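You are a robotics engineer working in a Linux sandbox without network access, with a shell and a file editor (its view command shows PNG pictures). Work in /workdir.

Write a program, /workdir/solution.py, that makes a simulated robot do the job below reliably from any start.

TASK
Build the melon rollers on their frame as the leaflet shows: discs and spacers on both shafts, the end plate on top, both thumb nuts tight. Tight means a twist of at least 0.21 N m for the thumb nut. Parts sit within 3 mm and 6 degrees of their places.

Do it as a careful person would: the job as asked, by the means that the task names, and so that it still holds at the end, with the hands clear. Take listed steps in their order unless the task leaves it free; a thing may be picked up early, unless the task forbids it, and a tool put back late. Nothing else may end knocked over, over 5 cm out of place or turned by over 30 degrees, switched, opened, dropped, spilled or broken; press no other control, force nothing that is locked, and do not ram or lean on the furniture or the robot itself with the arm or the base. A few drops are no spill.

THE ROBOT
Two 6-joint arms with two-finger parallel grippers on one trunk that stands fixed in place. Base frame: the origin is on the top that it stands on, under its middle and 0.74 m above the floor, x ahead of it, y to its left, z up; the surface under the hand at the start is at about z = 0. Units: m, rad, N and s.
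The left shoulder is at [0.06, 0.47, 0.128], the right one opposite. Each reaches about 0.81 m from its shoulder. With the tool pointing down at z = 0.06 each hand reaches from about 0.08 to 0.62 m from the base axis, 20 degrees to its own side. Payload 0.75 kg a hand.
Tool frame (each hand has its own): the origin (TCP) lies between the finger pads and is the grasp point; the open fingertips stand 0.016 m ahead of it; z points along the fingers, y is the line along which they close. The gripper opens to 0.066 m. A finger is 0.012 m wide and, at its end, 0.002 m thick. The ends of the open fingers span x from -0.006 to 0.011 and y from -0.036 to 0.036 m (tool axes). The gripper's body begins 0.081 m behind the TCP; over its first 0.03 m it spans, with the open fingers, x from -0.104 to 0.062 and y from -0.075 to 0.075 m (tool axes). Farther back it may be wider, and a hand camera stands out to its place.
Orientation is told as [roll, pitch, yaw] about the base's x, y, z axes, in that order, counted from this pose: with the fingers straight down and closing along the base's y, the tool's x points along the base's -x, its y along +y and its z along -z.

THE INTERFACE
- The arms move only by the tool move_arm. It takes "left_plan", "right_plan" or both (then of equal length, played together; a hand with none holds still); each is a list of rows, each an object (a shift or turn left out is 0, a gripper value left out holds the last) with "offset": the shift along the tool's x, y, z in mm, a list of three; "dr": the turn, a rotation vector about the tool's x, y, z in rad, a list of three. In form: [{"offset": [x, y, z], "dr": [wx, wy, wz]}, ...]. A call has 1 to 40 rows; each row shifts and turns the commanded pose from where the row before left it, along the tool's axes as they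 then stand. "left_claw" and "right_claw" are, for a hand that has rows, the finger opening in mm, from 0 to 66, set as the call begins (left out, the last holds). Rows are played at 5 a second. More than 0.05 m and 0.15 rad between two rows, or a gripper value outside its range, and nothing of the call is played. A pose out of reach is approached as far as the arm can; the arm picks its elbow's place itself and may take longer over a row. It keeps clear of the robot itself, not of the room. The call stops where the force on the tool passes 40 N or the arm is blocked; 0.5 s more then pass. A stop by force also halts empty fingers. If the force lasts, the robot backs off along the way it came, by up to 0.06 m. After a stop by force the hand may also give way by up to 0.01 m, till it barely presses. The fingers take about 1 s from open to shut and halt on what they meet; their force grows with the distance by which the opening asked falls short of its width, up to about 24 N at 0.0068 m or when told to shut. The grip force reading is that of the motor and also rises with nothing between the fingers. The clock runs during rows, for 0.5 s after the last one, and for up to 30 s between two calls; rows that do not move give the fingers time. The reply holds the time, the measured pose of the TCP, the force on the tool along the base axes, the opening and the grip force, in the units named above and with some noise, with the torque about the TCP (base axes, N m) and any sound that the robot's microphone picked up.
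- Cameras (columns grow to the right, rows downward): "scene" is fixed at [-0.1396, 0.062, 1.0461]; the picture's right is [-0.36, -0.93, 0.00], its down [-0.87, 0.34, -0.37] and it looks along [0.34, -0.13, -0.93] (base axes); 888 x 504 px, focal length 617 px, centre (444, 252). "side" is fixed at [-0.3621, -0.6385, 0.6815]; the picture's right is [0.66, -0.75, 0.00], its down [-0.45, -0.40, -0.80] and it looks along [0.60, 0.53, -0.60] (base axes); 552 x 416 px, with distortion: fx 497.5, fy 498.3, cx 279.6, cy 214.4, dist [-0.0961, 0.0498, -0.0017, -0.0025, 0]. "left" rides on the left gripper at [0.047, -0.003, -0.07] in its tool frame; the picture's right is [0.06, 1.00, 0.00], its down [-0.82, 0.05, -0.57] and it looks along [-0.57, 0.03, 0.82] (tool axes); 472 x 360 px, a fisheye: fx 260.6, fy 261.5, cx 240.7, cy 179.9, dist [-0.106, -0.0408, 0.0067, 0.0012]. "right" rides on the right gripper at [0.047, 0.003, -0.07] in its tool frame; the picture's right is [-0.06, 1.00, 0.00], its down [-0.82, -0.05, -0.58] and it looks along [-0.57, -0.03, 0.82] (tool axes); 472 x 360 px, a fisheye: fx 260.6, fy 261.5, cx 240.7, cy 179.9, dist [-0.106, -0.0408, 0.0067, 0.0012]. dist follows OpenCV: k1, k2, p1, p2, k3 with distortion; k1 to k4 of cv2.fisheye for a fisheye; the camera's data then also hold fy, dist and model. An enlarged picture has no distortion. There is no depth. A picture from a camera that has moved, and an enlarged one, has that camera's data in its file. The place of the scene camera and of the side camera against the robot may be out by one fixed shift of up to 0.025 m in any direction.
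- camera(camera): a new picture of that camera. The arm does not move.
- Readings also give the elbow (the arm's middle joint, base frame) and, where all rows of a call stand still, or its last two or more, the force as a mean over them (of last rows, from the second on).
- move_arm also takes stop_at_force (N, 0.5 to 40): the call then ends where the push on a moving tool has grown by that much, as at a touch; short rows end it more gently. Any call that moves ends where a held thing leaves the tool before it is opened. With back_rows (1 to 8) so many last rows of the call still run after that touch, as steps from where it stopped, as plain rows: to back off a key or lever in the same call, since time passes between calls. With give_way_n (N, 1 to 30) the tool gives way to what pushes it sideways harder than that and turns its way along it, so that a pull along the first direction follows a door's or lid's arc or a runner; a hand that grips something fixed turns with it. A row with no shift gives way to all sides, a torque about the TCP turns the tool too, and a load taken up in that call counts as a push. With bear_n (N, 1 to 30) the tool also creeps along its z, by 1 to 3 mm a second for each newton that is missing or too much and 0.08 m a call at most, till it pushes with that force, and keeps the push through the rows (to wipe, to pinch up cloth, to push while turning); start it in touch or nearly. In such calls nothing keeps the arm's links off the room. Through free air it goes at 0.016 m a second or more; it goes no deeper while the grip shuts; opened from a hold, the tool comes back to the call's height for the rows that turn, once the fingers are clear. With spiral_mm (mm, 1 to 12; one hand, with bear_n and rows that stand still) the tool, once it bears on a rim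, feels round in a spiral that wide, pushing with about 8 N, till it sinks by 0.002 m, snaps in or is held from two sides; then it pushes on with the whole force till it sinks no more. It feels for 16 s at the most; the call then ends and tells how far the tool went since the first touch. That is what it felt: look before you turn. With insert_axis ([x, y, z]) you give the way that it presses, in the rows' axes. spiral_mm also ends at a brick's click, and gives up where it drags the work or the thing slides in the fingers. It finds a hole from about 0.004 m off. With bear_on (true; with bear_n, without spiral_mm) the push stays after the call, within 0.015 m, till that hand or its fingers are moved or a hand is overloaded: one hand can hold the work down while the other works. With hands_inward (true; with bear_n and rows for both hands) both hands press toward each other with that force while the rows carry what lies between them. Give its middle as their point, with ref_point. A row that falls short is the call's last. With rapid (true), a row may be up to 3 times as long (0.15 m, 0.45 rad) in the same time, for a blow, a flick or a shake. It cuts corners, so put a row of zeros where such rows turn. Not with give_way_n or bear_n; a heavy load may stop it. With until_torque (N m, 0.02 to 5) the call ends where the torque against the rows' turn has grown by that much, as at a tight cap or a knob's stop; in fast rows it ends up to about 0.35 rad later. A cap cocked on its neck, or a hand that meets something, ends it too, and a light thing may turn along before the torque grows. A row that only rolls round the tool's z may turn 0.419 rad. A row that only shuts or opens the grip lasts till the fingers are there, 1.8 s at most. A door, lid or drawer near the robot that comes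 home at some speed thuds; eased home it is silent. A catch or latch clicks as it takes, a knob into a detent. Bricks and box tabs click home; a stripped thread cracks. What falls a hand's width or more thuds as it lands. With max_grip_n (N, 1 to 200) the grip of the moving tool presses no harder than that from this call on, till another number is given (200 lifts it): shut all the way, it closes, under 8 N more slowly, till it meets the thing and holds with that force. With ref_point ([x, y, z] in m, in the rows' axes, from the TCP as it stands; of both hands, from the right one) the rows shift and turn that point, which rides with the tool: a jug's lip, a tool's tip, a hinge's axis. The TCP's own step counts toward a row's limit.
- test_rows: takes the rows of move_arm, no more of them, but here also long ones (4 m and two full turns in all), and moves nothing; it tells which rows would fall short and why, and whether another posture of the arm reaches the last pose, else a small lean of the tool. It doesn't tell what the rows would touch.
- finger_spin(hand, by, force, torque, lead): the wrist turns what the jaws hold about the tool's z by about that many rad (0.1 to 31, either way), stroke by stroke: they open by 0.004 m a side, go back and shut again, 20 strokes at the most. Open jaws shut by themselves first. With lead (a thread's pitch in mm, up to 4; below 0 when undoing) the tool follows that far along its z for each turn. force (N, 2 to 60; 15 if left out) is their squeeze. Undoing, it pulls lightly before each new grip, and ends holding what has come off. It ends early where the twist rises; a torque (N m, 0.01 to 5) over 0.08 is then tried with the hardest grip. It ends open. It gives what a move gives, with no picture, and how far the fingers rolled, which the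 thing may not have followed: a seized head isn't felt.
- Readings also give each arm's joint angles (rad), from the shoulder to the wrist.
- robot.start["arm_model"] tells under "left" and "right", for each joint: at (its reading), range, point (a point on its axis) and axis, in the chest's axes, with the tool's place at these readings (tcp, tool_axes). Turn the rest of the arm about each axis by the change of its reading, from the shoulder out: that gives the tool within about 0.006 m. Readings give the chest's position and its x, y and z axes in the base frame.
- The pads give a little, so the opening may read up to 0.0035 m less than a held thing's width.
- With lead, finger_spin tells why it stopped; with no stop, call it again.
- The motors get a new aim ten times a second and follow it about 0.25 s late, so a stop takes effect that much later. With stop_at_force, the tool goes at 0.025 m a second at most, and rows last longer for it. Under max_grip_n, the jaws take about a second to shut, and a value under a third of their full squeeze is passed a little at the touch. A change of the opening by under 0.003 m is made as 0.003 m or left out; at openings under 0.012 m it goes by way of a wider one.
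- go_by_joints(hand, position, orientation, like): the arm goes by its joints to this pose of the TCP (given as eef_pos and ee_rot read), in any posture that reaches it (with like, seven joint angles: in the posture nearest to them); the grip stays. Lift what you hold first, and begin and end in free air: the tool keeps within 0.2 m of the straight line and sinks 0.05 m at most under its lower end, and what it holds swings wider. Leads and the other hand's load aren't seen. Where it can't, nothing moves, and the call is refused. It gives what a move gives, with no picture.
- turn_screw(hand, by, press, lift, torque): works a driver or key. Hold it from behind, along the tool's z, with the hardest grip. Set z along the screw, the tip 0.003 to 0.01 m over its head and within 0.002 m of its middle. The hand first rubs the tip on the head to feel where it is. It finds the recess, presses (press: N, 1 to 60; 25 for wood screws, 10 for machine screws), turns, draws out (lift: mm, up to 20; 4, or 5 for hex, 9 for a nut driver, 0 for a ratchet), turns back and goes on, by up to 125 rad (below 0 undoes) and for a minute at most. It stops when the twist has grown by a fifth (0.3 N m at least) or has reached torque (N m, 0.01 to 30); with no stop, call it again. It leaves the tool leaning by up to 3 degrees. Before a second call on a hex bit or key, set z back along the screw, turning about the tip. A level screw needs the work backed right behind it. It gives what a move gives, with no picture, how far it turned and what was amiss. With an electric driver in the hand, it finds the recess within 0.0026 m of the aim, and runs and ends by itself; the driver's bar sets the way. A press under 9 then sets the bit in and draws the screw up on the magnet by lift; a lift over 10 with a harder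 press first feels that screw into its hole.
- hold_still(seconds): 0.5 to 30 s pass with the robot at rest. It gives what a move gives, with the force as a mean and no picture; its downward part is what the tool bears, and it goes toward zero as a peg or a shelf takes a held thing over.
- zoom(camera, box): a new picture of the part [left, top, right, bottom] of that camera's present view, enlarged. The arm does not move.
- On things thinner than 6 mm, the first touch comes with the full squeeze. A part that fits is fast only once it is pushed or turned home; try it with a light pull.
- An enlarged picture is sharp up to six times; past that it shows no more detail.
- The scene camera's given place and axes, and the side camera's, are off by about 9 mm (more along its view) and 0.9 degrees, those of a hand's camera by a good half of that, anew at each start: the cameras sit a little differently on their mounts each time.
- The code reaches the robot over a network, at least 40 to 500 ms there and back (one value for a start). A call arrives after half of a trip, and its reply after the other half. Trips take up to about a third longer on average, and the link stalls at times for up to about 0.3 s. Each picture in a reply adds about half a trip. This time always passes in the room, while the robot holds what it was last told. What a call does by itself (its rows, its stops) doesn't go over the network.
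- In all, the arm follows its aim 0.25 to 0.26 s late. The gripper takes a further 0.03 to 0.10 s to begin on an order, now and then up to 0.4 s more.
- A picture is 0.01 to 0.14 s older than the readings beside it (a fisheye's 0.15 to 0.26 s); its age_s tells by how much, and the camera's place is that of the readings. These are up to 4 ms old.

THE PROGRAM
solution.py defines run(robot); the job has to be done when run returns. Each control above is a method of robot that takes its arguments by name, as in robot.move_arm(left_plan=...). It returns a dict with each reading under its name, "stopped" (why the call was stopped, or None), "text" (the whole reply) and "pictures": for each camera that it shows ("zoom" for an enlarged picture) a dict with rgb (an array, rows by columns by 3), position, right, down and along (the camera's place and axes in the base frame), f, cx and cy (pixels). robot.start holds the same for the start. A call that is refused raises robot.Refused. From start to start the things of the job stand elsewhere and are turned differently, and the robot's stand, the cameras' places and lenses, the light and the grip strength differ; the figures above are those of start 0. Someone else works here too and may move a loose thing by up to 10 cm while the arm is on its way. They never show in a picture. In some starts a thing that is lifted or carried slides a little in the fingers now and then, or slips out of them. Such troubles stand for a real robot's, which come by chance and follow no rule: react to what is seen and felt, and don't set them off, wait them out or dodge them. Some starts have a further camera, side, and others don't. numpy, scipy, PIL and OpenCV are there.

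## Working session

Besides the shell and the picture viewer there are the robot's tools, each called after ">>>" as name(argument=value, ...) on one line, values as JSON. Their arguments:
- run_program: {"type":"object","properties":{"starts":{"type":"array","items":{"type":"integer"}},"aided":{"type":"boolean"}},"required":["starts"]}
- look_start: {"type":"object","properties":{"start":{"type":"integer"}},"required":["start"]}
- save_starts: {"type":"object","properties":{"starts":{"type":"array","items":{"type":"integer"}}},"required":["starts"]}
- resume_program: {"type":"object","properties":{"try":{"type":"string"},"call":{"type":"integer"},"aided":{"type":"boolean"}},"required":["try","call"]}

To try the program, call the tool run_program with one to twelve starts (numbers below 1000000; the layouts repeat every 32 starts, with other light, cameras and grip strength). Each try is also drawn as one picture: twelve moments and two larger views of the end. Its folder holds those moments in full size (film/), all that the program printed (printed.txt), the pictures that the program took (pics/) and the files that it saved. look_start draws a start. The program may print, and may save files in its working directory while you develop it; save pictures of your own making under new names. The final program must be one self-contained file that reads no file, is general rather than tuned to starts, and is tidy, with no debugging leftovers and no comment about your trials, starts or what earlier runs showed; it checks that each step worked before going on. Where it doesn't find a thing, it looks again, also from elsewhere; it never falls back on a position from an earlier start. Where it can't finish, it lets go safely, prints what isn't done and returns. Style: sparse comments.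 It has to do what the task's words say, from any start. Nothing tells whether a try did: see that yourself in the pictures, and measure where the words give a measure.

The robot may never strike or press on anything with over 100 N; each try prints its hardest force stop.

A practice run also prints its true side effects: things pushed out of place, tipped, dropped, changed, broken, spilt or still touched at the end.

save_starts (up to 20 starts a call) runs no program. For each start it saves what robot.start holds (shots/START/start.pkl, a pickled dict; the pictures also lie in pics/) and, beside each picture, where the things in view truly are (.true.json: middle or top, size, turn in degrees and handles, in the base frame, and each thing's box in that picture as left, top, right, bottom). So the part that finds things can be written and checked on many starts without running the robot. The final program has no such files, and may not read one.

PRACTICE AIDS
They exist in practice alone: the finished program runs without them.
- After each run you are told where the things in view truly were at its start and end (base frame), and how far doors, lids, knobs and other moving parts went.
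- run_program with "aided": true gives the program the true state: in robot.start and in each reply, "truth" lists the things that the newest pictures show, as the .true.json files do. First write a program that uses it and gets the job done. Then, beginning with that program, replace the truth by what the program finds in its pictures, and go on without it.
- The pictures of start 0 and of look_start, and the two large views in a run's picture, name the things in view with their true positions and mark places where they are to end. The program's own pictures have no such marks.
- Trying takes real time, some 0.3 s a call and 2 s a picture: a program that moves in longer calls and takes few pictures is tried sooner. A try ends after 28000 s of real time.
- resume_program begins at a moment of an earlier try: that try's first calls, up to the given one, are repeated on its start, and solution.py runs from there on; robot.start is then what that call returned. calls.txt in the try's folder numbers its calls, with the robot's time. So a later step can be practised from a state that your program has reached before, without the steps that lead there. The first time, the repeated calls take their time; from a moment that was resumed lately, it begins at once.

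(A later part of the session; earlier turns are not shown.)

>>> run_program(starts=[40001,41029,42029,43027,44022,45015,46008,47002,48027,49020,50013,51007])

```text
start 40001: the program ran to its end; ended at 1459 s after 910 calls; force stops 0; side effects: none; picture: runs/057_start40001/film.png
truly, at the start (base frame, m): large disc middle [0.351, -0.216, 0.009], turned -160.0 degrees; large disc middle [0.098, 0.08, 0.009], turned 72.0 degrees; medium disc middle [0.147, -0.284, 0.009], turned -140.0 degrees; medium disc middle [0.428, 0.269, 0.009], turned 22.0 degrees; small disc middle [0.399, 0.06, 0.009], turned -180.0 degrees; small disc middle [0.254, -0.292, 0.009], turned 139.0 degrees; spacer sleeve middle [0.305, 0.281, 0.01], turned -53.0 degrees; spacer sleeve middle [0.209, 0.273, 0.01], turned -176.0 degrees; small disc middle [0.301, -0.09, 0.009], turned 78.0 degrees; small disc middle [0.171, -0.185, 0.009], turned -21.0 degrees; medium disc middle [0.11, 0.283, 0.009], turned -61.0 degrees; medium disc middle [0.211, -0.425, 0.009], turned -149.0 degrees; large disc middle [0.191, 0.37, 0.009], turned 23.0 degrees; large disc middle [0.355, -0.423, 0.009], turned 70.0 degrees; end plate middle [0.287, 0.156, 0.006], turned -94.0 degrees; thumb nut middle [0.447, -0.019, 0.009], turned 27.0 degrees
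truly, at the end (base frame, m): large disc middle [0.225, -0.094, 0.125], turned -139.0 degrees; large disc middle [0.225, -0.006, 0.021], turned 55.0 degrees; medium disc middle [0.225, -0.094, 0.037], turned -137.0 degrees; medium disc middle [0.226, -0.006, 0.037], turned -55.0 degrees; small disc middle [0.225, -0.006, 0.054], turned -175.0 degrees; small disc middle [0.225, -0.094, 0.054], turned 164.0 degrees; spacer sleeve middle [0.226, -0.005, 0.073], turned -55.0 degrees; spacer sleeve middle [0.224, -0.094, 0.073], turned 133.0 degrees; small disc middle [0.225, -0.006, 0.091], turned 54.0 degrees; small disc middle [0.224, -0.094, 0.091], turned -26.0 degrees; medium disc middle [0.224, -0.094, 0.108], turned -110.0 degrees; medium disc middle [0.225, -0.006, 0.108], turned -107.0 degrees; large disc middle [0.225, -0.006, 0.125], turned 89.0 degrees; large disc middle [0.224, -0.094, 0.021], turned 121.0 degrees; end plate middle [0.225, -0.05, 0.142], turned -91.0 degrees; thumb nut middle [0.225, -0.006, 0.156], turned 18.0 degrees
time 1459.0 left 0 SETBACK 756.6 the hand would fall short

start 41029: the program ran to its end; ended at 1326 s after 806 calls; force stops 0; side effects: none; picture: runs/057_start41029/film.png
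truly, at the start (base frame, m): large disc middle [0.014, -0.269, 0.009], turned 5.0 degrees; large disc middle [0.355, 0.301, 0.009], turned 28.0 degrees; medium disc middle [0.292, -0.404, 0.009], turned 27.0 degrees; medium disc middle [0.119, 0.142, 0.009], turned 131.0 degrees; small disc middle [0.306, -0.102, 0.009], turned -52.0 degrees; small disc middle [0.347, -0.331, 0.009], turned 146.0 degrees; spacer sleeve middle [0.393, 0.127, 0.01], turned 18.0 degrees; spacer sleeve middle [0.06, -0.062, 0.01], turned 143.0 degrees; small disc middle [0.382, -0.035, 0.009], turned 124.0 degrees; small disc middle [0.384, -0.118, 0.009], turned 105.0 degrees; medium disc middle [0.087, 0.224, 0.009], turned 13.0 degrees; medium disc middle [0.205, -0.144, 0.009], turned -116.0 degrees; large disc middle [0.283, 0.202, 0.009], turned 157.0 degrees; large disc middle [0.153, -0.285, 0.009], turned -98.0 degrees; end plate middle [0.273, 0.026, 0.006], turned -75.0 degrees; thumb nut middle [0.22, 0.345, 0.009], turned 9.0 degrees
truly, at the end (base frame, m): large disc middle [0.175, -0.045, 0.021], turned -27.0 degrees; large disc middle [0.176, 0.044, 0.125], turned -13.0 degrees; medium disc middle [0.175, -0.045, 0.037], turned 80.0 degrees; medium disc middle [0.176, 0.044, 0.108], turned 139.0 degrees; small disc middle [0.175, -0.044, 0.054], turned -40.0 degrees; small disc middle [0.175, 0.043, 0.054], turned -94.0 degrees; spacer sleeve middle [0.175, -0.044, 0.073], turned 51.0 degrees; small disc middle [0.175, 0.044, 0.091], turned -141.0 degrees; small disc middle [0.175, -0.045, 0.091], turned 135.0 degrees; medium disc middle [0.176, 0.044, 0.037], turned 30.0 degrees; medium disc middle [0.175, -0.045, 0.108], turned -104.0 degrees; large disc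 middle [0.175, 0.044, 0.021], turned 135.0 degrees; large disc middle [0.175, -0.045, 0.125], turned -93.0 degrees; end plate middle [0.175, 0.0, 0.142], turned -91.0 degrees; thumb nut middle [0.175, 0.043, 0.156], turned 31.0 degrees; thumb nut middle [0.175, -0.045, 0.156], turned 53.0 degrees
time 1325.5 left 0

start 42029: the program ran to its end; ended at 1484 s after 921 calls; force stops 0; side effects: none; picture: runs/057_start42029/film.png
truly, at the start (base frame, m): large disc middle [0.401, -0.524, 0.009], turned 66.0 degrees; large disc middle [0.294, 0.048, 0.009], turned -130.0 degrees; medium disc middle [0.415, -0.311, 0.009], turned 140.0 degrees; medium disc middle [0.369, -0.158, 0.009], turned -116.0 degrees; small disc middle [0.381, -0.057, 0.009], turned 0.0 degrees; small disc middle [0.131, -0.288, 0.009], turned 159.0 degrees; spacer sleeve middle [0.112, 0.005, 0.01], turned -44.0 degrees; spacer sleeve middle [0.474, 0.238, 0.01], turned 165.0 degrees; small disc middle [0.196, -0.399, 0.009], turned 158.0 degrees; small disc middle [0.358, -0.412, 0.009], turned -35.0 degrees; medium disc middle [0.211, 0.297, 0.009], turned 61.0 degrees; medium disc middle [0.173, -0.069, 0.009], turned -76.0 degrees; large disc middle [0.232, 0.196, 0.009], turned -73.0 degrees; large disc middle [0.296, -0.29, 0.009], turned 7.0 degrees; end plate middle [0.469, -0.13, 0.006], turned 69.0 degrees; thumb nut middle [0.391, 0.098, 0.009], turned 93.0 degrees
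truly, at the end (base frame, m): large disc middle [0.276, -0.057, 0.021], turned 135.0 degrees; large disc middle [0.275, -0.145, 0.125], turned -166.0 degrees; medium disc middle [0.274, -0.145, 0.037], turned 174.0 degrees; medium disc middle [0.275, -0.057, 0.037], turned -107.0 degrees; small disc middle [0.274, -0.145, 0.091], turned 10.0 degrees; small disc middle [0.275, -0.057, 0.054], turned 163.0 degrees; spacer sleeve middle [0.275, -0.145, 0.073], turned -77.0 degrees; spacer sleeve middle [0.276, -0.057, 0.073], turned 106.0 degrees; small disc middle [0.276, -0.057, 0.091], turned 173.0 degrees; small disc middle [0.274, -0.145, 0.054], turned 14.0 degrees; medium disc middle [0.275, -0.056, 0.108], turned 14.0 degrees; medium disc middle [0.274, -0.145, 0.108], turned -91.0 degrees; large disc middle [0.275, -0.057, 0.125], turned -111.0 degrees; large disc middle [0.274, -0.145, 0.021], turned 29.0 degrees; end plate middle [0.275, -0.1, 0.142], turned 89.0 degrees; thumb nut middle [0.275, -0.057, 0.156], turned 49.0 degrees
time 1484.2 left 0 SETBACK 1263.4 stopped in row 7 (right hand): the held thing left the tool; the |noticed thumb nut [151.7 -20.1  17. ] 3.11448899070441

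start 43027: the program ran to its end; ended at 1299 s after 817 calls; force stops 0; side effects: none; picture: runs/057_start43027/film.png
truly, at the start (base frame, m): large disc middle [0.354, 0.04, 0.009], turned 154.0 degrees; large disc middle [0.508, 0.28, 0.009], turned 79.0 degrees; medium disc middle [0.38, -0.178, 0.009], turned -69.0 degrees; medium disc middle [0.478, 0.136, 0.009], turned 63.0 degrees; small disc middle [0.177, 0.091, 0.009], turned 123.0 degrees; small disc middle [0.107, -0.225, 0.009], turned 130.0 degrees; spacer sleeve middle [0.408, 0.405, 0.01], turned -27.0 degrees; spacer sleeve middle [0.251, 0.299, 0.01], turned 99.0 degrees; small disc middle [0.166, -0.159, 0.009], turned -110.0 degrees; small disc middle [0.442, -0.263, 0.009], turned 91.0 degrees; medium disc middle [0.331, 0.261, 0.009], turned -69.0 degrees; medium disc middle [0.372, -0.085, 0.009], turned -52.0 degrees; large disc middle [0.365, 0.161, 0.009], turned 25.0 degrees; large disc middle [0.469, -0.433, 0.009], turned 122.0 degrees; end plate middle [0.454, -0.02, 0.006], turned 90.0 degrees; thumb nut middle [0.177, 0.266, 0.009], turned 52.0 degrees
truly, at the end (base frame, m): large disc middle [0.257, 0.043, 0.128], turned 141.0 degrees; large disc middle [0.257, -0.044, 0.128], turned 4.0 degrees; medium disc middle [0.272, -0.045, 0.042], turned -44.0 degrees; medium disc middle [0.26, 0.043, 0.111], turned 44.0 degrees; small disc middle [0.269, 0.043, 0.058], turned 136.0 degrees; small disc middle [0.262, 0.043, 0.094], turned 151.0 degrees; spacer sleeve middle [0.266, 0.043, 0.076], turned -74.0 degrees; spacer sleeve middle [0.266, -0.045, 0.076], turned 45.0 degrees; small disc middle [0.269, -0.045, 0.058], turned -122.0 degrees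; small disc middle [0.263, -0.045, 0.094], turned 133.0 degrees; medium disc middle [0.272, 0.043, 0.042], turned -104.0 degrees; medium disc middle [0.26, -0.045, 0.111], turned -35.0 degrees; large disc middle [0.274, 0.043, 0.025], turned 16.0 degrees; large disc middle [0.275, -0.045, 0.025], turned 176.0 degrees; end plate middle [0.162, 0.122, 0.006], turned 90.0 degrees; thumb nut middle [0.177, 0.266, 0.009], turned 52.0 degrees
Traceback (most recent call last):
  File "solution.py", line 1490, in run
    job.build()
    ~~~~~~~~~^^
  File "solution.py", line 1468, in build
    self.add(*self.todo[0])
    ~~~~~~~~^^^^^^^^^^^^^^^
  File "solution.py", line 1463, in add
    raise Stuck(f'the {kind} would not go on')
<run_path>.Stuck: the end plate would not go on
Stopped: the end plate would not go on. Not done: end plate (shaft 1), thumb nut (shaft 1), thumb nut (shaft 2)
time 1299.1 left 3 ETBACK 1225.1 the shaft was not found|SETBACK 1229.0 the shaft was not found|SETBACK 1232.9 the shaft was not found|SETBACK 1236.8 the shaft was not found|SETBACK 1240.6 the shaft was not found|SETBACK 1244.5 the shaft was not found|SETBACK 1248.5 the shaft was not found|SETBACK 1252.5 the shaft was not found|SETBACK 1256.3 the shaft was not found|SETBACK 1260.6 the shaft was not found|SETBACK 1264.5 the shaft was not found|SETBACK 1268.3 the shaft was not found|SETBACK 1272.2 the shaft was not found|SETBACK 1276.3 the shaft was not found|SETBACK 1280.2 the shaft was not found|SETBACK 1284.1 the shaft was not found|SETBACK 1288.0 the shaft was not found|SETBACK 1291.9 the shaft was not found

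start 44022: the program ran to its end; ended at 1420 s after 861 calls; force stops 0; side effects: none; picture: runs/057_start44022/film.png
truly, at the start (base frame, m): large disc middle [0.222, -0.12, 0.009], turned -68.0 degrees; large disc middle [0.273, 0.086, 0.009], turned -18.0 degrees; medium disc middle [0.184, -0.29, 0.009], turned 170.0 degrees; medium disc middle [0.35, 0.363, 0.009], turned 160.0 degrees; small disc middle [0.275, 0.2, 0.009], turned 71.0 degrees; small disc middle [0.25, -0.23, 0.009], turned 173.0 degrees; spacer sleeve middle [0.367, 0.074, 0.01], turned 179.0 degrees; spacer sleeve middle [0.243, 0.333, 0.01], turned 34.0 degrees; small disc middle [0.326, -0.32, 0.009], turned -14.0 degrees; small disc middle [0.354, -0.18, 0.009], turned -151.0 degrees; medium disc middle [0.016, 0.243, 0.009], turned -99.0 degrees; medium disc middle [0.077, -0.305, 0.009], turned -4.0 degrees; large disc middle [0.417, 0.251, 0.009], turned 61.0 degrees; large disc middle [0.092, -0.231, 0.009], turned -74.0 degrees; end plate middle [0.361, -0.045, 0.006], turned -68.0 degrees; thumb nut middle [0.068, 0.175, 0.009], turned 142.0 degrees
truly, at the end (base frame, m): large disc middle [0.176, 0.005, 0.021], turned -57.0 degrees; large disc middle [0.176, 0.094, 0.125], turned -38.0 degrees; medium disc middle [0.175, 0.005, 0.037], turned -168.0 degrees; medium disc middle [0.175, 0.006, 0.108], turned 108.0 degrees; small disc middle [0.175, 0.094, 0.054], turned 54.0 degrees; small disc middle [0.176, 0.006, 0.054], turned -143.0 degrees; spacer sleeve middle [0.175, 0.094, 0.073], turned 149.0 degrees; spacer sleeve middle [0.175, 0.006, 0.073], turned -8.0 degrees; small disc middle [0.176, 0.094, 0.091], turned -38.0 degrees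; small disc middle [0.176, 0.006, 0.091], turned -116.0 degrees; medium disc middle [0.176, 0.093, 0.037], turned -66.0 degrees; medium disc middle [0.176, 0.094, 0.108], turned -88.0 degrees; large disc middle [0.176, 0.093, 0.021], turned 28.0 degrees; large disc middle [0.176, 0.006, 0.125], turned -78.0 degrees; end plate middle [0.176, 0.049, 0.142], turned -90.0 degrees; thumb nut middle [0.175, 0.006, 0.156], turned -147.0 degrees
time 1420.2 left 0

start 45015: the program ran to its end; ended at 1432 s after 903 calls; force stops 0; side effects: none; picture: runs/057_start45015/film.png
truly, at the start (base frame, m): large disc middle [0.172, -0.094, 0.009], turned 156.0 degrees; large disc middle [0.338, 0.345, 0.009], turned 100.0 degrees; medium disc middle [0.06, -0.212, 0.009], turned 25.0 degrees; medium disc middle [0.171, 0.22, 0.009], turned 130.0 degrees; small disc middle [0.137, 0.078, 0.009], turned -14.0 degrees; small disc middle [0.25, -0.21, 0.009], turned 15.0 degrees; spacer sleeve middle [0.36, 0.452, 0.01], turned -110.0 degrees; spacer sleeve middle [0.199, 0.334, 0.01], turned 133.0 degrees; small disc middle [0.347, -0.218, 0.009], turned 77.0 degrees; small disc middle [0.397, -0.104, 0.009], turned -180.0 degrees; medium disc middle [0.392, 0.242, 0.009], turned -111.0 degrees; medium disc middle [0.421, 0.154, 0.009], turned 137.0 degrees; large disc middle [0.033, 0.095, 0.009], turned -121.0 degrees; large disc middle [0.277, -0.416, 0.009], turned -26.0 degrees; end plate middle [0.348, 0.002, 0.006], turned 2.0 degrees; thumb nut middle [0.416, 0.366, 0.009], turned -112.0 degrees
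truly, at the end (base frame, m): large disc middle [0.225, 0.006, 0.125], turned 163.0 degrees; large disc middle [0.225, 0.095, 0.021], turned 61.0 degrees; medium disc middle [0.225, 0.006, 0.037], turned -35.0 degrees; medium disc middle [0.226, 0.095, 0.108], turned 136.0 degrees; small disc middle [0.225, 0.094, 0.054], turned 5.0 degrees; small disc middle [0.224, 0.007, 0.054], turned -11.0 degrees; spacer sleeve middle [0.226, 0.095, 0.073], turned -175.0 degrees; spacer sleeve middle [0.225, 0.006, 0.073], turned 107.0 degrees; small disc middle [0.225, 0.006, 0.091], turned 68.0 degrees; small disc middle [0.225, 0.095, 0.091], turned -100.0 degrees; medium disc middle [0.225, 0.007, 0.108], turned -146.0 degrees; medium disc middle [0.226, 0.095, 0.037], turned 108.0 degrees; large disc middle [0.226, 0.094, 0.125], turned -97.0 degrees; large disc middle [0.225, 0.007, 0.021], turned -12.0 degrees; end plate middle [0.225, 0.051, 0.142], turned 89.0 degrees; thumb nut middle [0.225, 0.095, 0.156], turned -77.0 degrees
time 1432.1 left 0

start 46008: the program ran to its end; ended at 1617 s after 972 calls; force stops 0; side effects: none; picture: runs/057_start46008/film.png
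truly, at the start (base frame, m): large disc middle [0.046, -0.123, 0.009], turned -66.0 degrees; large disc middle [0.022, 0.18, 0.009], turned -41.0 degrees; medium disc middle [0.443, -0.269, 0.009], turned 146.0 degrees; medium disc middle [0.345, 0.448, 0.009], turned 41.0 degrees; small disc middle [0.126, 0.087, 0.009], turned 76.0 degrees; small disc middle [0.112, -0.006, 0.009], turned -67.0 degrees; spacer sleeve middle [0.32, 0.067, 0.01], turned -13.0 degrees; spacer sleeve middle [0.46, 0.142, 0.01], turned 136.0 degrees; small disc middle [0.338, -0.078, 0.009], turned 86.0 degrees; small disc middle [0.291, -0.295, 0.009], turned 150.0 degrees; medium disc middle [0.15, 0.343, 0.009], turned -15.0 degrees; medium disc middle [0.239, -0.145, 0.009], turned -122.0 degrees; large disc middle [0.387, 0.266, 0.009], turned 80.0 degrees; large disc middle [0.102, -0.275, 0.009], turned -168.0 degrees; end plate middle [0.425, -0.006, 0.006], turned 71.0 degrees; thumb nut middle [0.217, 0.13, 0.009], turned 164.0 degrees
truly, at the end (base frame, m): large disc middle [0.225, -0.044, 0.125], turned -90.0 degrees; large disc middle [0.226, 0.044, 0.125], turned -17.0 degrees; medium disc middle [0.225, -0.044, 0.108], turned -173.0 degrees; medium disc middle [0.226, 0.044, 0.037], turned -25.0 degrees; small disc middle [0.226, 0.044, 0.054], turned 89.0 degrees; small disc middle [0.226, 0.044, 0.091], turned -55.0 degrees; spacer sleeve middle [0.224, -0.044, 0.073], turned -108.0 degrees; spacer sleeve middle [0.226, 0.044, 0.073], turned 105.0 degrees; small disc middle [0.224, -0.044, 0.091], turned 102.0 degrees; small disc middle [0.225, -0.044, 0.054], turned 178.0 degrees; medium disc middle [0.225, 0.044, 0.108], turned 37.0 degrees; medium disc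 middle [0.224, -0.044, 0.037], turned -117.0 degrees; large disc middle [0.226, 0.044, 0.021], turned 38.0 degrees; large disc middle [0.225, -0.044, 0.021], turned 176.0 degrees; end plate middle [0.225, -0.001, 0.142], turned 89.0 degrees; thumb nut middle [0.225, 0.044, 0.156], turned 121.0 degrees
time 1616.8 left 0 SETBACK 552.2 the hand fell short|SETBACK 552.2 it found no way there; nothing moved

start 47002: the program ran to its end; ended at 1977 s after 1001 calls; force stops 0; side effects: none; picture: runs/057_start47002/film.png
truly, at the start (base frame, m): large disc middle [0.235, -0.296, 0.009], turned 61.0 degrees; large disc middle [0.448, 0.227, 0.009], turned -10.0 degrees; medium disc middle [0.367, -0.31, 0.009], turned -43.0 degrees; medium disc middle [0.227, 0.413, 0.009], turned -94.0 degrees; small disc middle [0.483, 0.153, 0.009], turned 144.0 degrees; small disc middle [0.426, -0.396, 0.009], turned 13.0 degrees; spacer sleeve middle [0.048, 0.114, 0.01], turned 82.0 degrees; spacer sleeve middle [0.234, 0.176, 0.01], turned 20.0 degrees; small disc middle [0.15, -0.166, 0.009], turned -139.0 degrees; small disc middle [0.446, -0.309, 0.009], turned 40.0 degrees; medium disc middle [0.308, 0.39, 0.009], turned -177.0 degrees; medium disc middle [0.496, 0.046, 0.009], turned 70.0 degrees; large disc middle [0.416, 0.068, 0.009], turned 177.0 degrees; large disc middle [0.08, -0.065, 0.009], turned -78.0 degrees; end plate middle [0.386, -0.061, 0.006], turned 98.0 degrees; thumb nut middle [0.286, 0.245, 0.009], turned 133.0 degrees
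truly, at the end (base frame, m): large disc middle [0.274, -0.043, 0.021], turned 73.0 degrees; large disc middle [0.275, 0.045, 0.021], turned -46.0 degrees; medium disc middle [0.274, -0.043, 0.037], turned -17.0 degrees; medium disc middle [0.275, 0.045, 0.108], turned -135.0 degrees; small disc middle [0.276, 0.044, 0.054], turned 120.0 degrees; small disc middle [0.275, -0.044, 0.091], turned 61.0 degrees; spacer sleeve middle [0.276, 0.045, 0.073], turned 104.0 degrees; spacer sleeve middle [0.274, -0.043, 0.073], turned -18.0 degrees; small disc middle [0.275, -0.044, 0.054], turned -154.0 degrees; small disc middle [0.275, 0.045, 0.091], turned 104.0 degrees; medium disc middle [0.275, 0.045, 0.037], turned 134.0 degrees; medium disc middle [0.274, -0.044, 0.108], turned 15.0 degrees; large disc middle [0.276, 0.045, 0.125], turned 162.0 degrees; large disc middle [0.274, -0.044, 0.125], turned -93.0 degrees; end plate middle [0.275, 0.001, 0.142], turned -91.0 degrees; thumb nut middle [0.275, 0.044, 0.156], turned 178.0 degrees
time 1977.1 left 0 noticed large disc [420.6 276.4  17. ] 1.7918306131955029|SETBACK 268.2 the part is no longer there

start 48027: the program ran to its end; ended at 1592 s after 956 calls; force stops 0; side effects: none; picture: runs/057_start48027/film.png
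truly, at the start (base frame, m): large disc middle [0.122, -0.171, 0.009], turned 19.0 degrees; large disc middle [0.285, 0.188, 0.009], turned -111.0 degrees; medium disc middle [0.264, -0.33, 0.009], turned -111.0 degrees; medium disc middle [0.07, 0.161, 0.009], turned 7.0 degrees; small disc middle [0.353, 0.275, 0.009], turned 147.0 degrees; small disc middle [0.595, -0.206, 0.009], turned -14.0 degrees; spacer sleeve middle [0.504, 0.36, 0.01], turned -155.0 degrees; spacer sleeve middle [0.512, 0.262, 0.01], turned -113.0 degrees; small disc middle [0.418, -0.157, 0.009], turned 123.0 degrees; small disc middle [0.404, -0.269, 0.009], turned 105.0 degrees; medium disc middle [0.194, 0.256, 0.009], turned 163.0 degrees; medium disc middle [0.192, -0.043, 0.009], turned -115.0 degrees; large disc middle [0.442, 0.143, 0.009], turned 42.0 degrees; large disc middle [0.373, -0.458, 0.009], turned -81.0 degrees; end plate middle [0.403, -0.001, 0.006], turned -90.0 degrees; thumb nut middle [0.338, 0.381, 0.009], turned -130.0 degrees
truly, at the end (base frame, m): large disc middle [0.275, -0.044, 0.021], turned 1.0 degrees; large disc middle [0.276, 0.044, 0.021], turned -121.0 degrees; medium disc middle [0.275, -0.044, 0.037], turned -84.0 degrees; small disc middle [0.276, 0.044, 0.054], turned 132.0 degrees; small disc middle [0.275, 0.044, 0.091], turned 49.0 degrees; spacer sleeve middle [0.275, 0.044, 0.073], turned 160.0 degrees; spacer sleeve middle [0.274, -0.043, 0.073], turned 109.0 degrees; small disc middle [0.275, -0.043, 0.054], turned 133.0 degrees; small disc middle [0.275, -0.043, 0.091], turned 134.0 degrees; medium disc middle [0.276, 0.044, 0.108], turned 161.0 degrees; medium disc middle [0.275, -0.043, 0.108], turned -129.0 degrees; large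 disc middle [0.275, 0.045, 0.125], turned 12.0 degrees; large disc middle [0.275, -0.044, 0.125], turned -24.0 degrees; end plate middle [0.274, 0.001, 0.142], turned 89.0 degrees; thumb nut middle [0.275, 0.044, 0.156], turned -111.0 degrees; thumb nut middle [0.275, -0.044, 0.156], turned -6.0 degrees
time 1591.7 left 0 noticed large disc [468.5 233.5  17. ] 1.4895535877540784|SETBACK 230.4 the part is no longer there|SETBACK 1081.0 stopped in row 7 (right hand): the held thing left the tool; the |noticed end plate [404.9   1.8  12. ] 3.338832600826162

start 49020: the program ran to its end; ended at 2071 s after 1038 calls; force stops 0; side effects: none; picture: runs/057_start49020/film.png
truly, at the start (base frame, m): large disc middle [0.011, -0.108, 0.009], turned -174.0 degrees; large disc middle [0.153, 0.098, 0.009], turned 168.0 degrees; medium disc middle [0.328, -0.166, 0.009], turned 104.0 degrees; medium disc middle [0.31, 0.428, 0.009], turned -41.0 degrees; small disc middle [0.087, 0.211, 0.009], turned -111.0 degrees; small disc middle [0.094, -0.039, 0.009], turned -114.0 degrees; spacer sleeve middle [0.175, 0.182, 0.01], turned -149.0 degrees; spacer sleeve middle [0.35, 0.15, 0.01], turned -129.0 degrees; small disc middle [0.37, -0.324, 0.009], turned 97.0 degrees; small disc middle [0.177, -0.383, 0.009], turned -63.0 degrees; medium disc middle [0.271, 0.108, 0.009], turned -60.0 degrees; medium disc middle [0.427, -0.153, 0.009], turned 117.0 degrees; large disc middle [0.297, 0.302, 0.009], turned -87.0 degrees; large disc middle [0.012, -0.314, 0.009], turned 130.0 degrees; end plate middle [0.378, -0.03, 0.006], turned -167.0 degrees; thumb nut middle [0.4, 0.299, 0.009], turned -20.0 degrees
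truly, at the end (base frame, m): large disc middle [0.226, -0.094, 0.021], turned 159.0 degrees; large disc middle [0.226, -0.005, 0.021], turned -145.0 degrees; medium disc middle [0.226, -0.094, 0.037], turned 129.0 degrees; medium disc middle [0.226, -0.005, 0.108], turned -141.0 degrees; small disc middle [0.226, -0.005, 0.054], turned -138.0 degrees; small disc middle [0.226, -0.093, 0.091], turned -127.0 degrees; spacer sleeve middle [0.226, -0.006, 0.073], turned 175.0 degrees; spacer sleeve middle [0.226, -0.093, 0.073], turned -176.0 degrees; small disc middle [0.226, -0.093, 0.054], turned 146.0 degrees; small disc middle [0.226, -0.006, 0.091], turned -13.0 degrees; medium disc middle [0.225, -0.005, 0.037], turned -112.0 degrees; medium disc middle [0.226, -0.093, 0.108], turned 146.0 degrees; large disc middle [0.226, -0.005, 0.125], turned -160.0 degrees; large disc middle [0.226, -0.093, 0.125], turned 103.0 degrees; end plate middle [0.226, -0.049, 0.142], turned -90.0 degrees; thumb nut middle [0.226, -0.005, 0.156], turned 7.0 degrees
time 2070.9 left 0

start 50013: the program ran to its end; ended at 1011 s after 601 calls; force stops 0; side effects: none; picture: runs/057_start50013/film.png
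truly, at the start (base frame, m): large disc middle [0.282, -0.089, 0.009], turned 54.0 degrees; large disc middle [0.388, 0.248, 0.009], turned -26.0 degrees; medium disc middle [0.379, -0.101, 0.009], turned 99.0 degrees; medium disc middle [0.044, 0.154, 0.009], turned -56.0 degrees; small disc middle [0.515, 0.287, 0.009], turned -85.0 degrees; small disc middle [0.502, 0.03, 0.009], turned 26.0 degrees; spacer sleeve middle [0.211, 0.139, 0.01], turned -171.0 degrees; spacer sleeve middle [0.499, 0.361, 0.01], turned 63.0 degrees; small disc middle [0.602, -0.158, 0.009], turned 83.0 degrees; small disc middle [0.168, 0.072, 0.009], turned 10.0 degrees; medium disc middle [0.202, 0.42, 0.009], turned -19.0 degrees; medium disc middle [0.3, -0.338, 0.009], turned 139.0 degrees; large disc middle [0.285, 0.443, 0.009], turned -48.0 degrees; large disc middle [0.088, -0.157, 0.009], turned -55.0 degrees; end plate middle [0.403, 0.094, 0.006], turned -79.0 degrees; thumb nut middle [0.129, 0.142, 0.009], turned 133.0 degrees
truly, at the end (base frame, m): large disc middle [0.282, -0.089, 0.009], turned 54.0 degrees; large disc middle [0.275, 0.057, 0.021], turned -47.0 degrees; medium disc middle [0.275, 0.144, 0.038], turned 143.0 degrees; medium disc middle [0.275, 0.056, 0.038], turned -18.0 degrees; small disc middle [0.275, 0.144, 0.055], turned -108.0 degrees; small disc middle [0.275, 0.057, 0.091], turned 44.0 degrees; spacer sleeve middle [0.275, 0.145, 0.073], turned -159.0 degrees; spacer sleeve middle [0.275, 0.057, 0.073], turned 14.0 degrees; small disc middle [0.275, 0.145, 0.092], turned 146.0 degrees; small disc middle [0.275, 0.057, 0.055], turned 23.0 degrees; medium disc middle [0.114, 0.403, 0.009], turned -17.0 degrees; medium disc middle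 [0.275, 0.057, 0.108], turned -157.0 degrees; large disc middle [0.276, 0.145, 0.021], turned -106.0 degrees; large disc middle [0.088, -0.157, 0.009], turned -55.0 degrees; end plate middle [0.403, 0.094, 0.006], turned -79.0 degrees; thumb nut middle [0.129, 0.142, 0.009], turned 133.0 degrees
Traceback (most recent call last):
  File "solution.py", line 1490, in run
    job.build()
    ~~~~~~~~~^^
  File "solution.py", line 1468, in build
    self.add(*self.todo[0])
    ~~~~~~~~^^^^^^^^^^^^^^^
  File "solution.py", line 1458, in add
    self.offer(self.fetch(kind, side), side)
               ~~~~~~~~~~^^^^^^^^^^^^
  File "solution.py", line 1299, in fetch
    raise Stuck(f'no {kind} was found within reach')
<run_path>.Stuck: no medium disc was found within reach
Stopped: no medium disc was found within reach. Not done: medium disc (shaft 2), large disc (shaft 1), large disc (shaft 2), end plate (shaft 1), thumb nut (shaft 1), thumb nut (shaft 2)
time 1010.4 left 6 noticed medium disc [111.9 401.8  17. ] 1.5173373934888335|SETBACK 782.0 the part is no longer there

start 51007: the program ran to its end; ended at 1490 s after 866 calls; force stops 0; side effects: none; picture: runs/057_start51007/film.png
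truly, at the start (base frame, m): large disc middle [0.236, -0.39, 0.009], turned 156.0 degrees; large disc middle [0.23, 0.193, 0.009], turned 33.0 degrees; medium disc middle [0.334, -0.169, 0.009], turned -8.0 degrees; medium disc middle [0.379, 0.334, 0.009], turned 159.0 degrees; small disc middle [0.456, 0.107, 0.009], turned -63.0 degrees; small disc middle [0.396, -0.279, 0.009], turned -142.0 degrees; spacer sleeve middle [0.17, 0.366, 0.01], turned 121.0 degrees; spacer sleeve middle [0.399, 0.256, 0.01], turned 89.0 degrees; small disc middle [0.195, -0.204, 0.009], turned -144.0 degrees; small disc middle [0.457, -0.133, 0.009], turned -106.0 degrees; medium disc middle [0.141, 0.01, 0.009], turned 159.0 degrees; medium disc middle [0.32, -0.423, 0.009], turned -112.0 degrees; large disc middle [0.329, 0.151, 0.009], turned 16.0 degrees; large disc middle [0.216, -0.296, 0.009], turned 34.0 degrees; end plate middle [0.328, -0.026, 0.006], turned 112.0 degrees; thumb nut middle [0.341, 0.248, 0.009], turned 45.0 degrees
truly, at the end (base frame, m): large disc middle [0.224, -0.093, 0.125], turned -157.0 degrees; large disc middle [0.225, -0.005, 0.021], turned 70.0 degrees; medium disc middle [0.224, -0.093, 0.037], turned 24.0 degrees; medium disc middle [0.225, -0.005, 0.037], turned 151.0 degrees; small disc middle [0.225, -0.005, 0.091], turned -123.0 degrees; small disc middle [0.224, -0.093, 0.054], turned -96.0 degrees; spacer sleeve middle [0.226, -0.005, 0.073], turned 72.0 degrees; spacer sleeve middle [0.224, -0.093, 0.073], turned 26.0 degrees; small disc middle [0.226, -0.006, 0.054], turned -141.0 degrees; small disc middle [0.224, -0.093, 0.091], turned -76.0 degrees; medium disc middle [0.225, -0.005, 0.108], turned 166.0 degrees; medium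 disc middle [0.225, -0.093, 0.108], turned -52.0 degrees; large disc middle [0.226, -0.005, 0.125], turned 43.0 degrees; large disc middle [0.224, -0.094, 0.021], turned 54.0 degrees; end plate middle [0.225, -0.049, 0.142], turned 90.0 degrees; thumb nut middle [0.225, -0.006, 0.156], turned 72.0 degrees
time 1489.8 left 0 noticed large disc [284.6 177.2  17. ] 1.9261115800579152|SETBACK 1027.7 the part is no longer there
```

```bash
cd /workdir; ls; ls runs | tail -20; wc -l dev/*.py; ls runs/057_start43027 runs/057_start43027/film
```

```text
dev
dev_v1
dev_v2
dev_v3
dev_v4
dev_v5
dev_v5b
dev_v6
pics
runs
shots
solution.py
start0
tmp
049_start21028
050_start21028
051_start70
052_start30024
053_start30024
054_start30024
055_start30024
056_start30024
057_start40001
057_start41029
057_start42029
057_start43027
057_start44022
057_start45015
057_start46008
057_start47002
057_start48027
057_start49020
057_start50013
057_start51007
    19 dev/an.py
    44 dev/ba.py
    44 dev/ba2.py
    48 dev/dbg.py
    22 dev/e1.py
    21 dev/e10.py
    49 dev/e11.py
    38 dev/e12.py
    33 dev/e13.py
    28 dev/e14.py
    26 dev/e15.py
    25 dev/e16.py
    18 dev/e2.py
    18 dev/e3.py
    34 dev/e4.py
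    35 dev/e5.py
    36 dev/e6.py
    20 dev/e7.py
    26 dev/e8.py
    58 dev/e9.py
    30 dev/env.py
    33 dev/fr.py
    29 dev/fr2.py
    21 dev/geo.py
    40 dev/kin.py
    41 dev/lib0.py
   286 dev/p_arm.py
   224 dev/p_cal.py
   532 dev/p_job.py
   281 dev/p_plan.py
   172 dev/p_see.py
     5 dev/pz.py
    21 dev/sc.py
     5 dev/sh.py
    51 dev/vis0.py
  2413 total
runs/057_start43027:
calls.txt
film
film.png
log.txt
pics
printed.txt
solution.py
state01.pkl
state02.pkl
state03.pkl
state04.pkl
state05.pkl
state06.pkl
state07.pkl
state08.pkl
state09.pkl
state10.pkl
state11.pkl
state12.pkl
state13.pkl
state14.pkl

runs/057_start43027/film:
00_0s.png
01_38s.png
02_87s.png
03_133s.png
04_208s.png
05_321s.png
06_449s.png
07_686s.png
08_805s.png
09_942s.png
10_1162s.png
11_1299s.png
```

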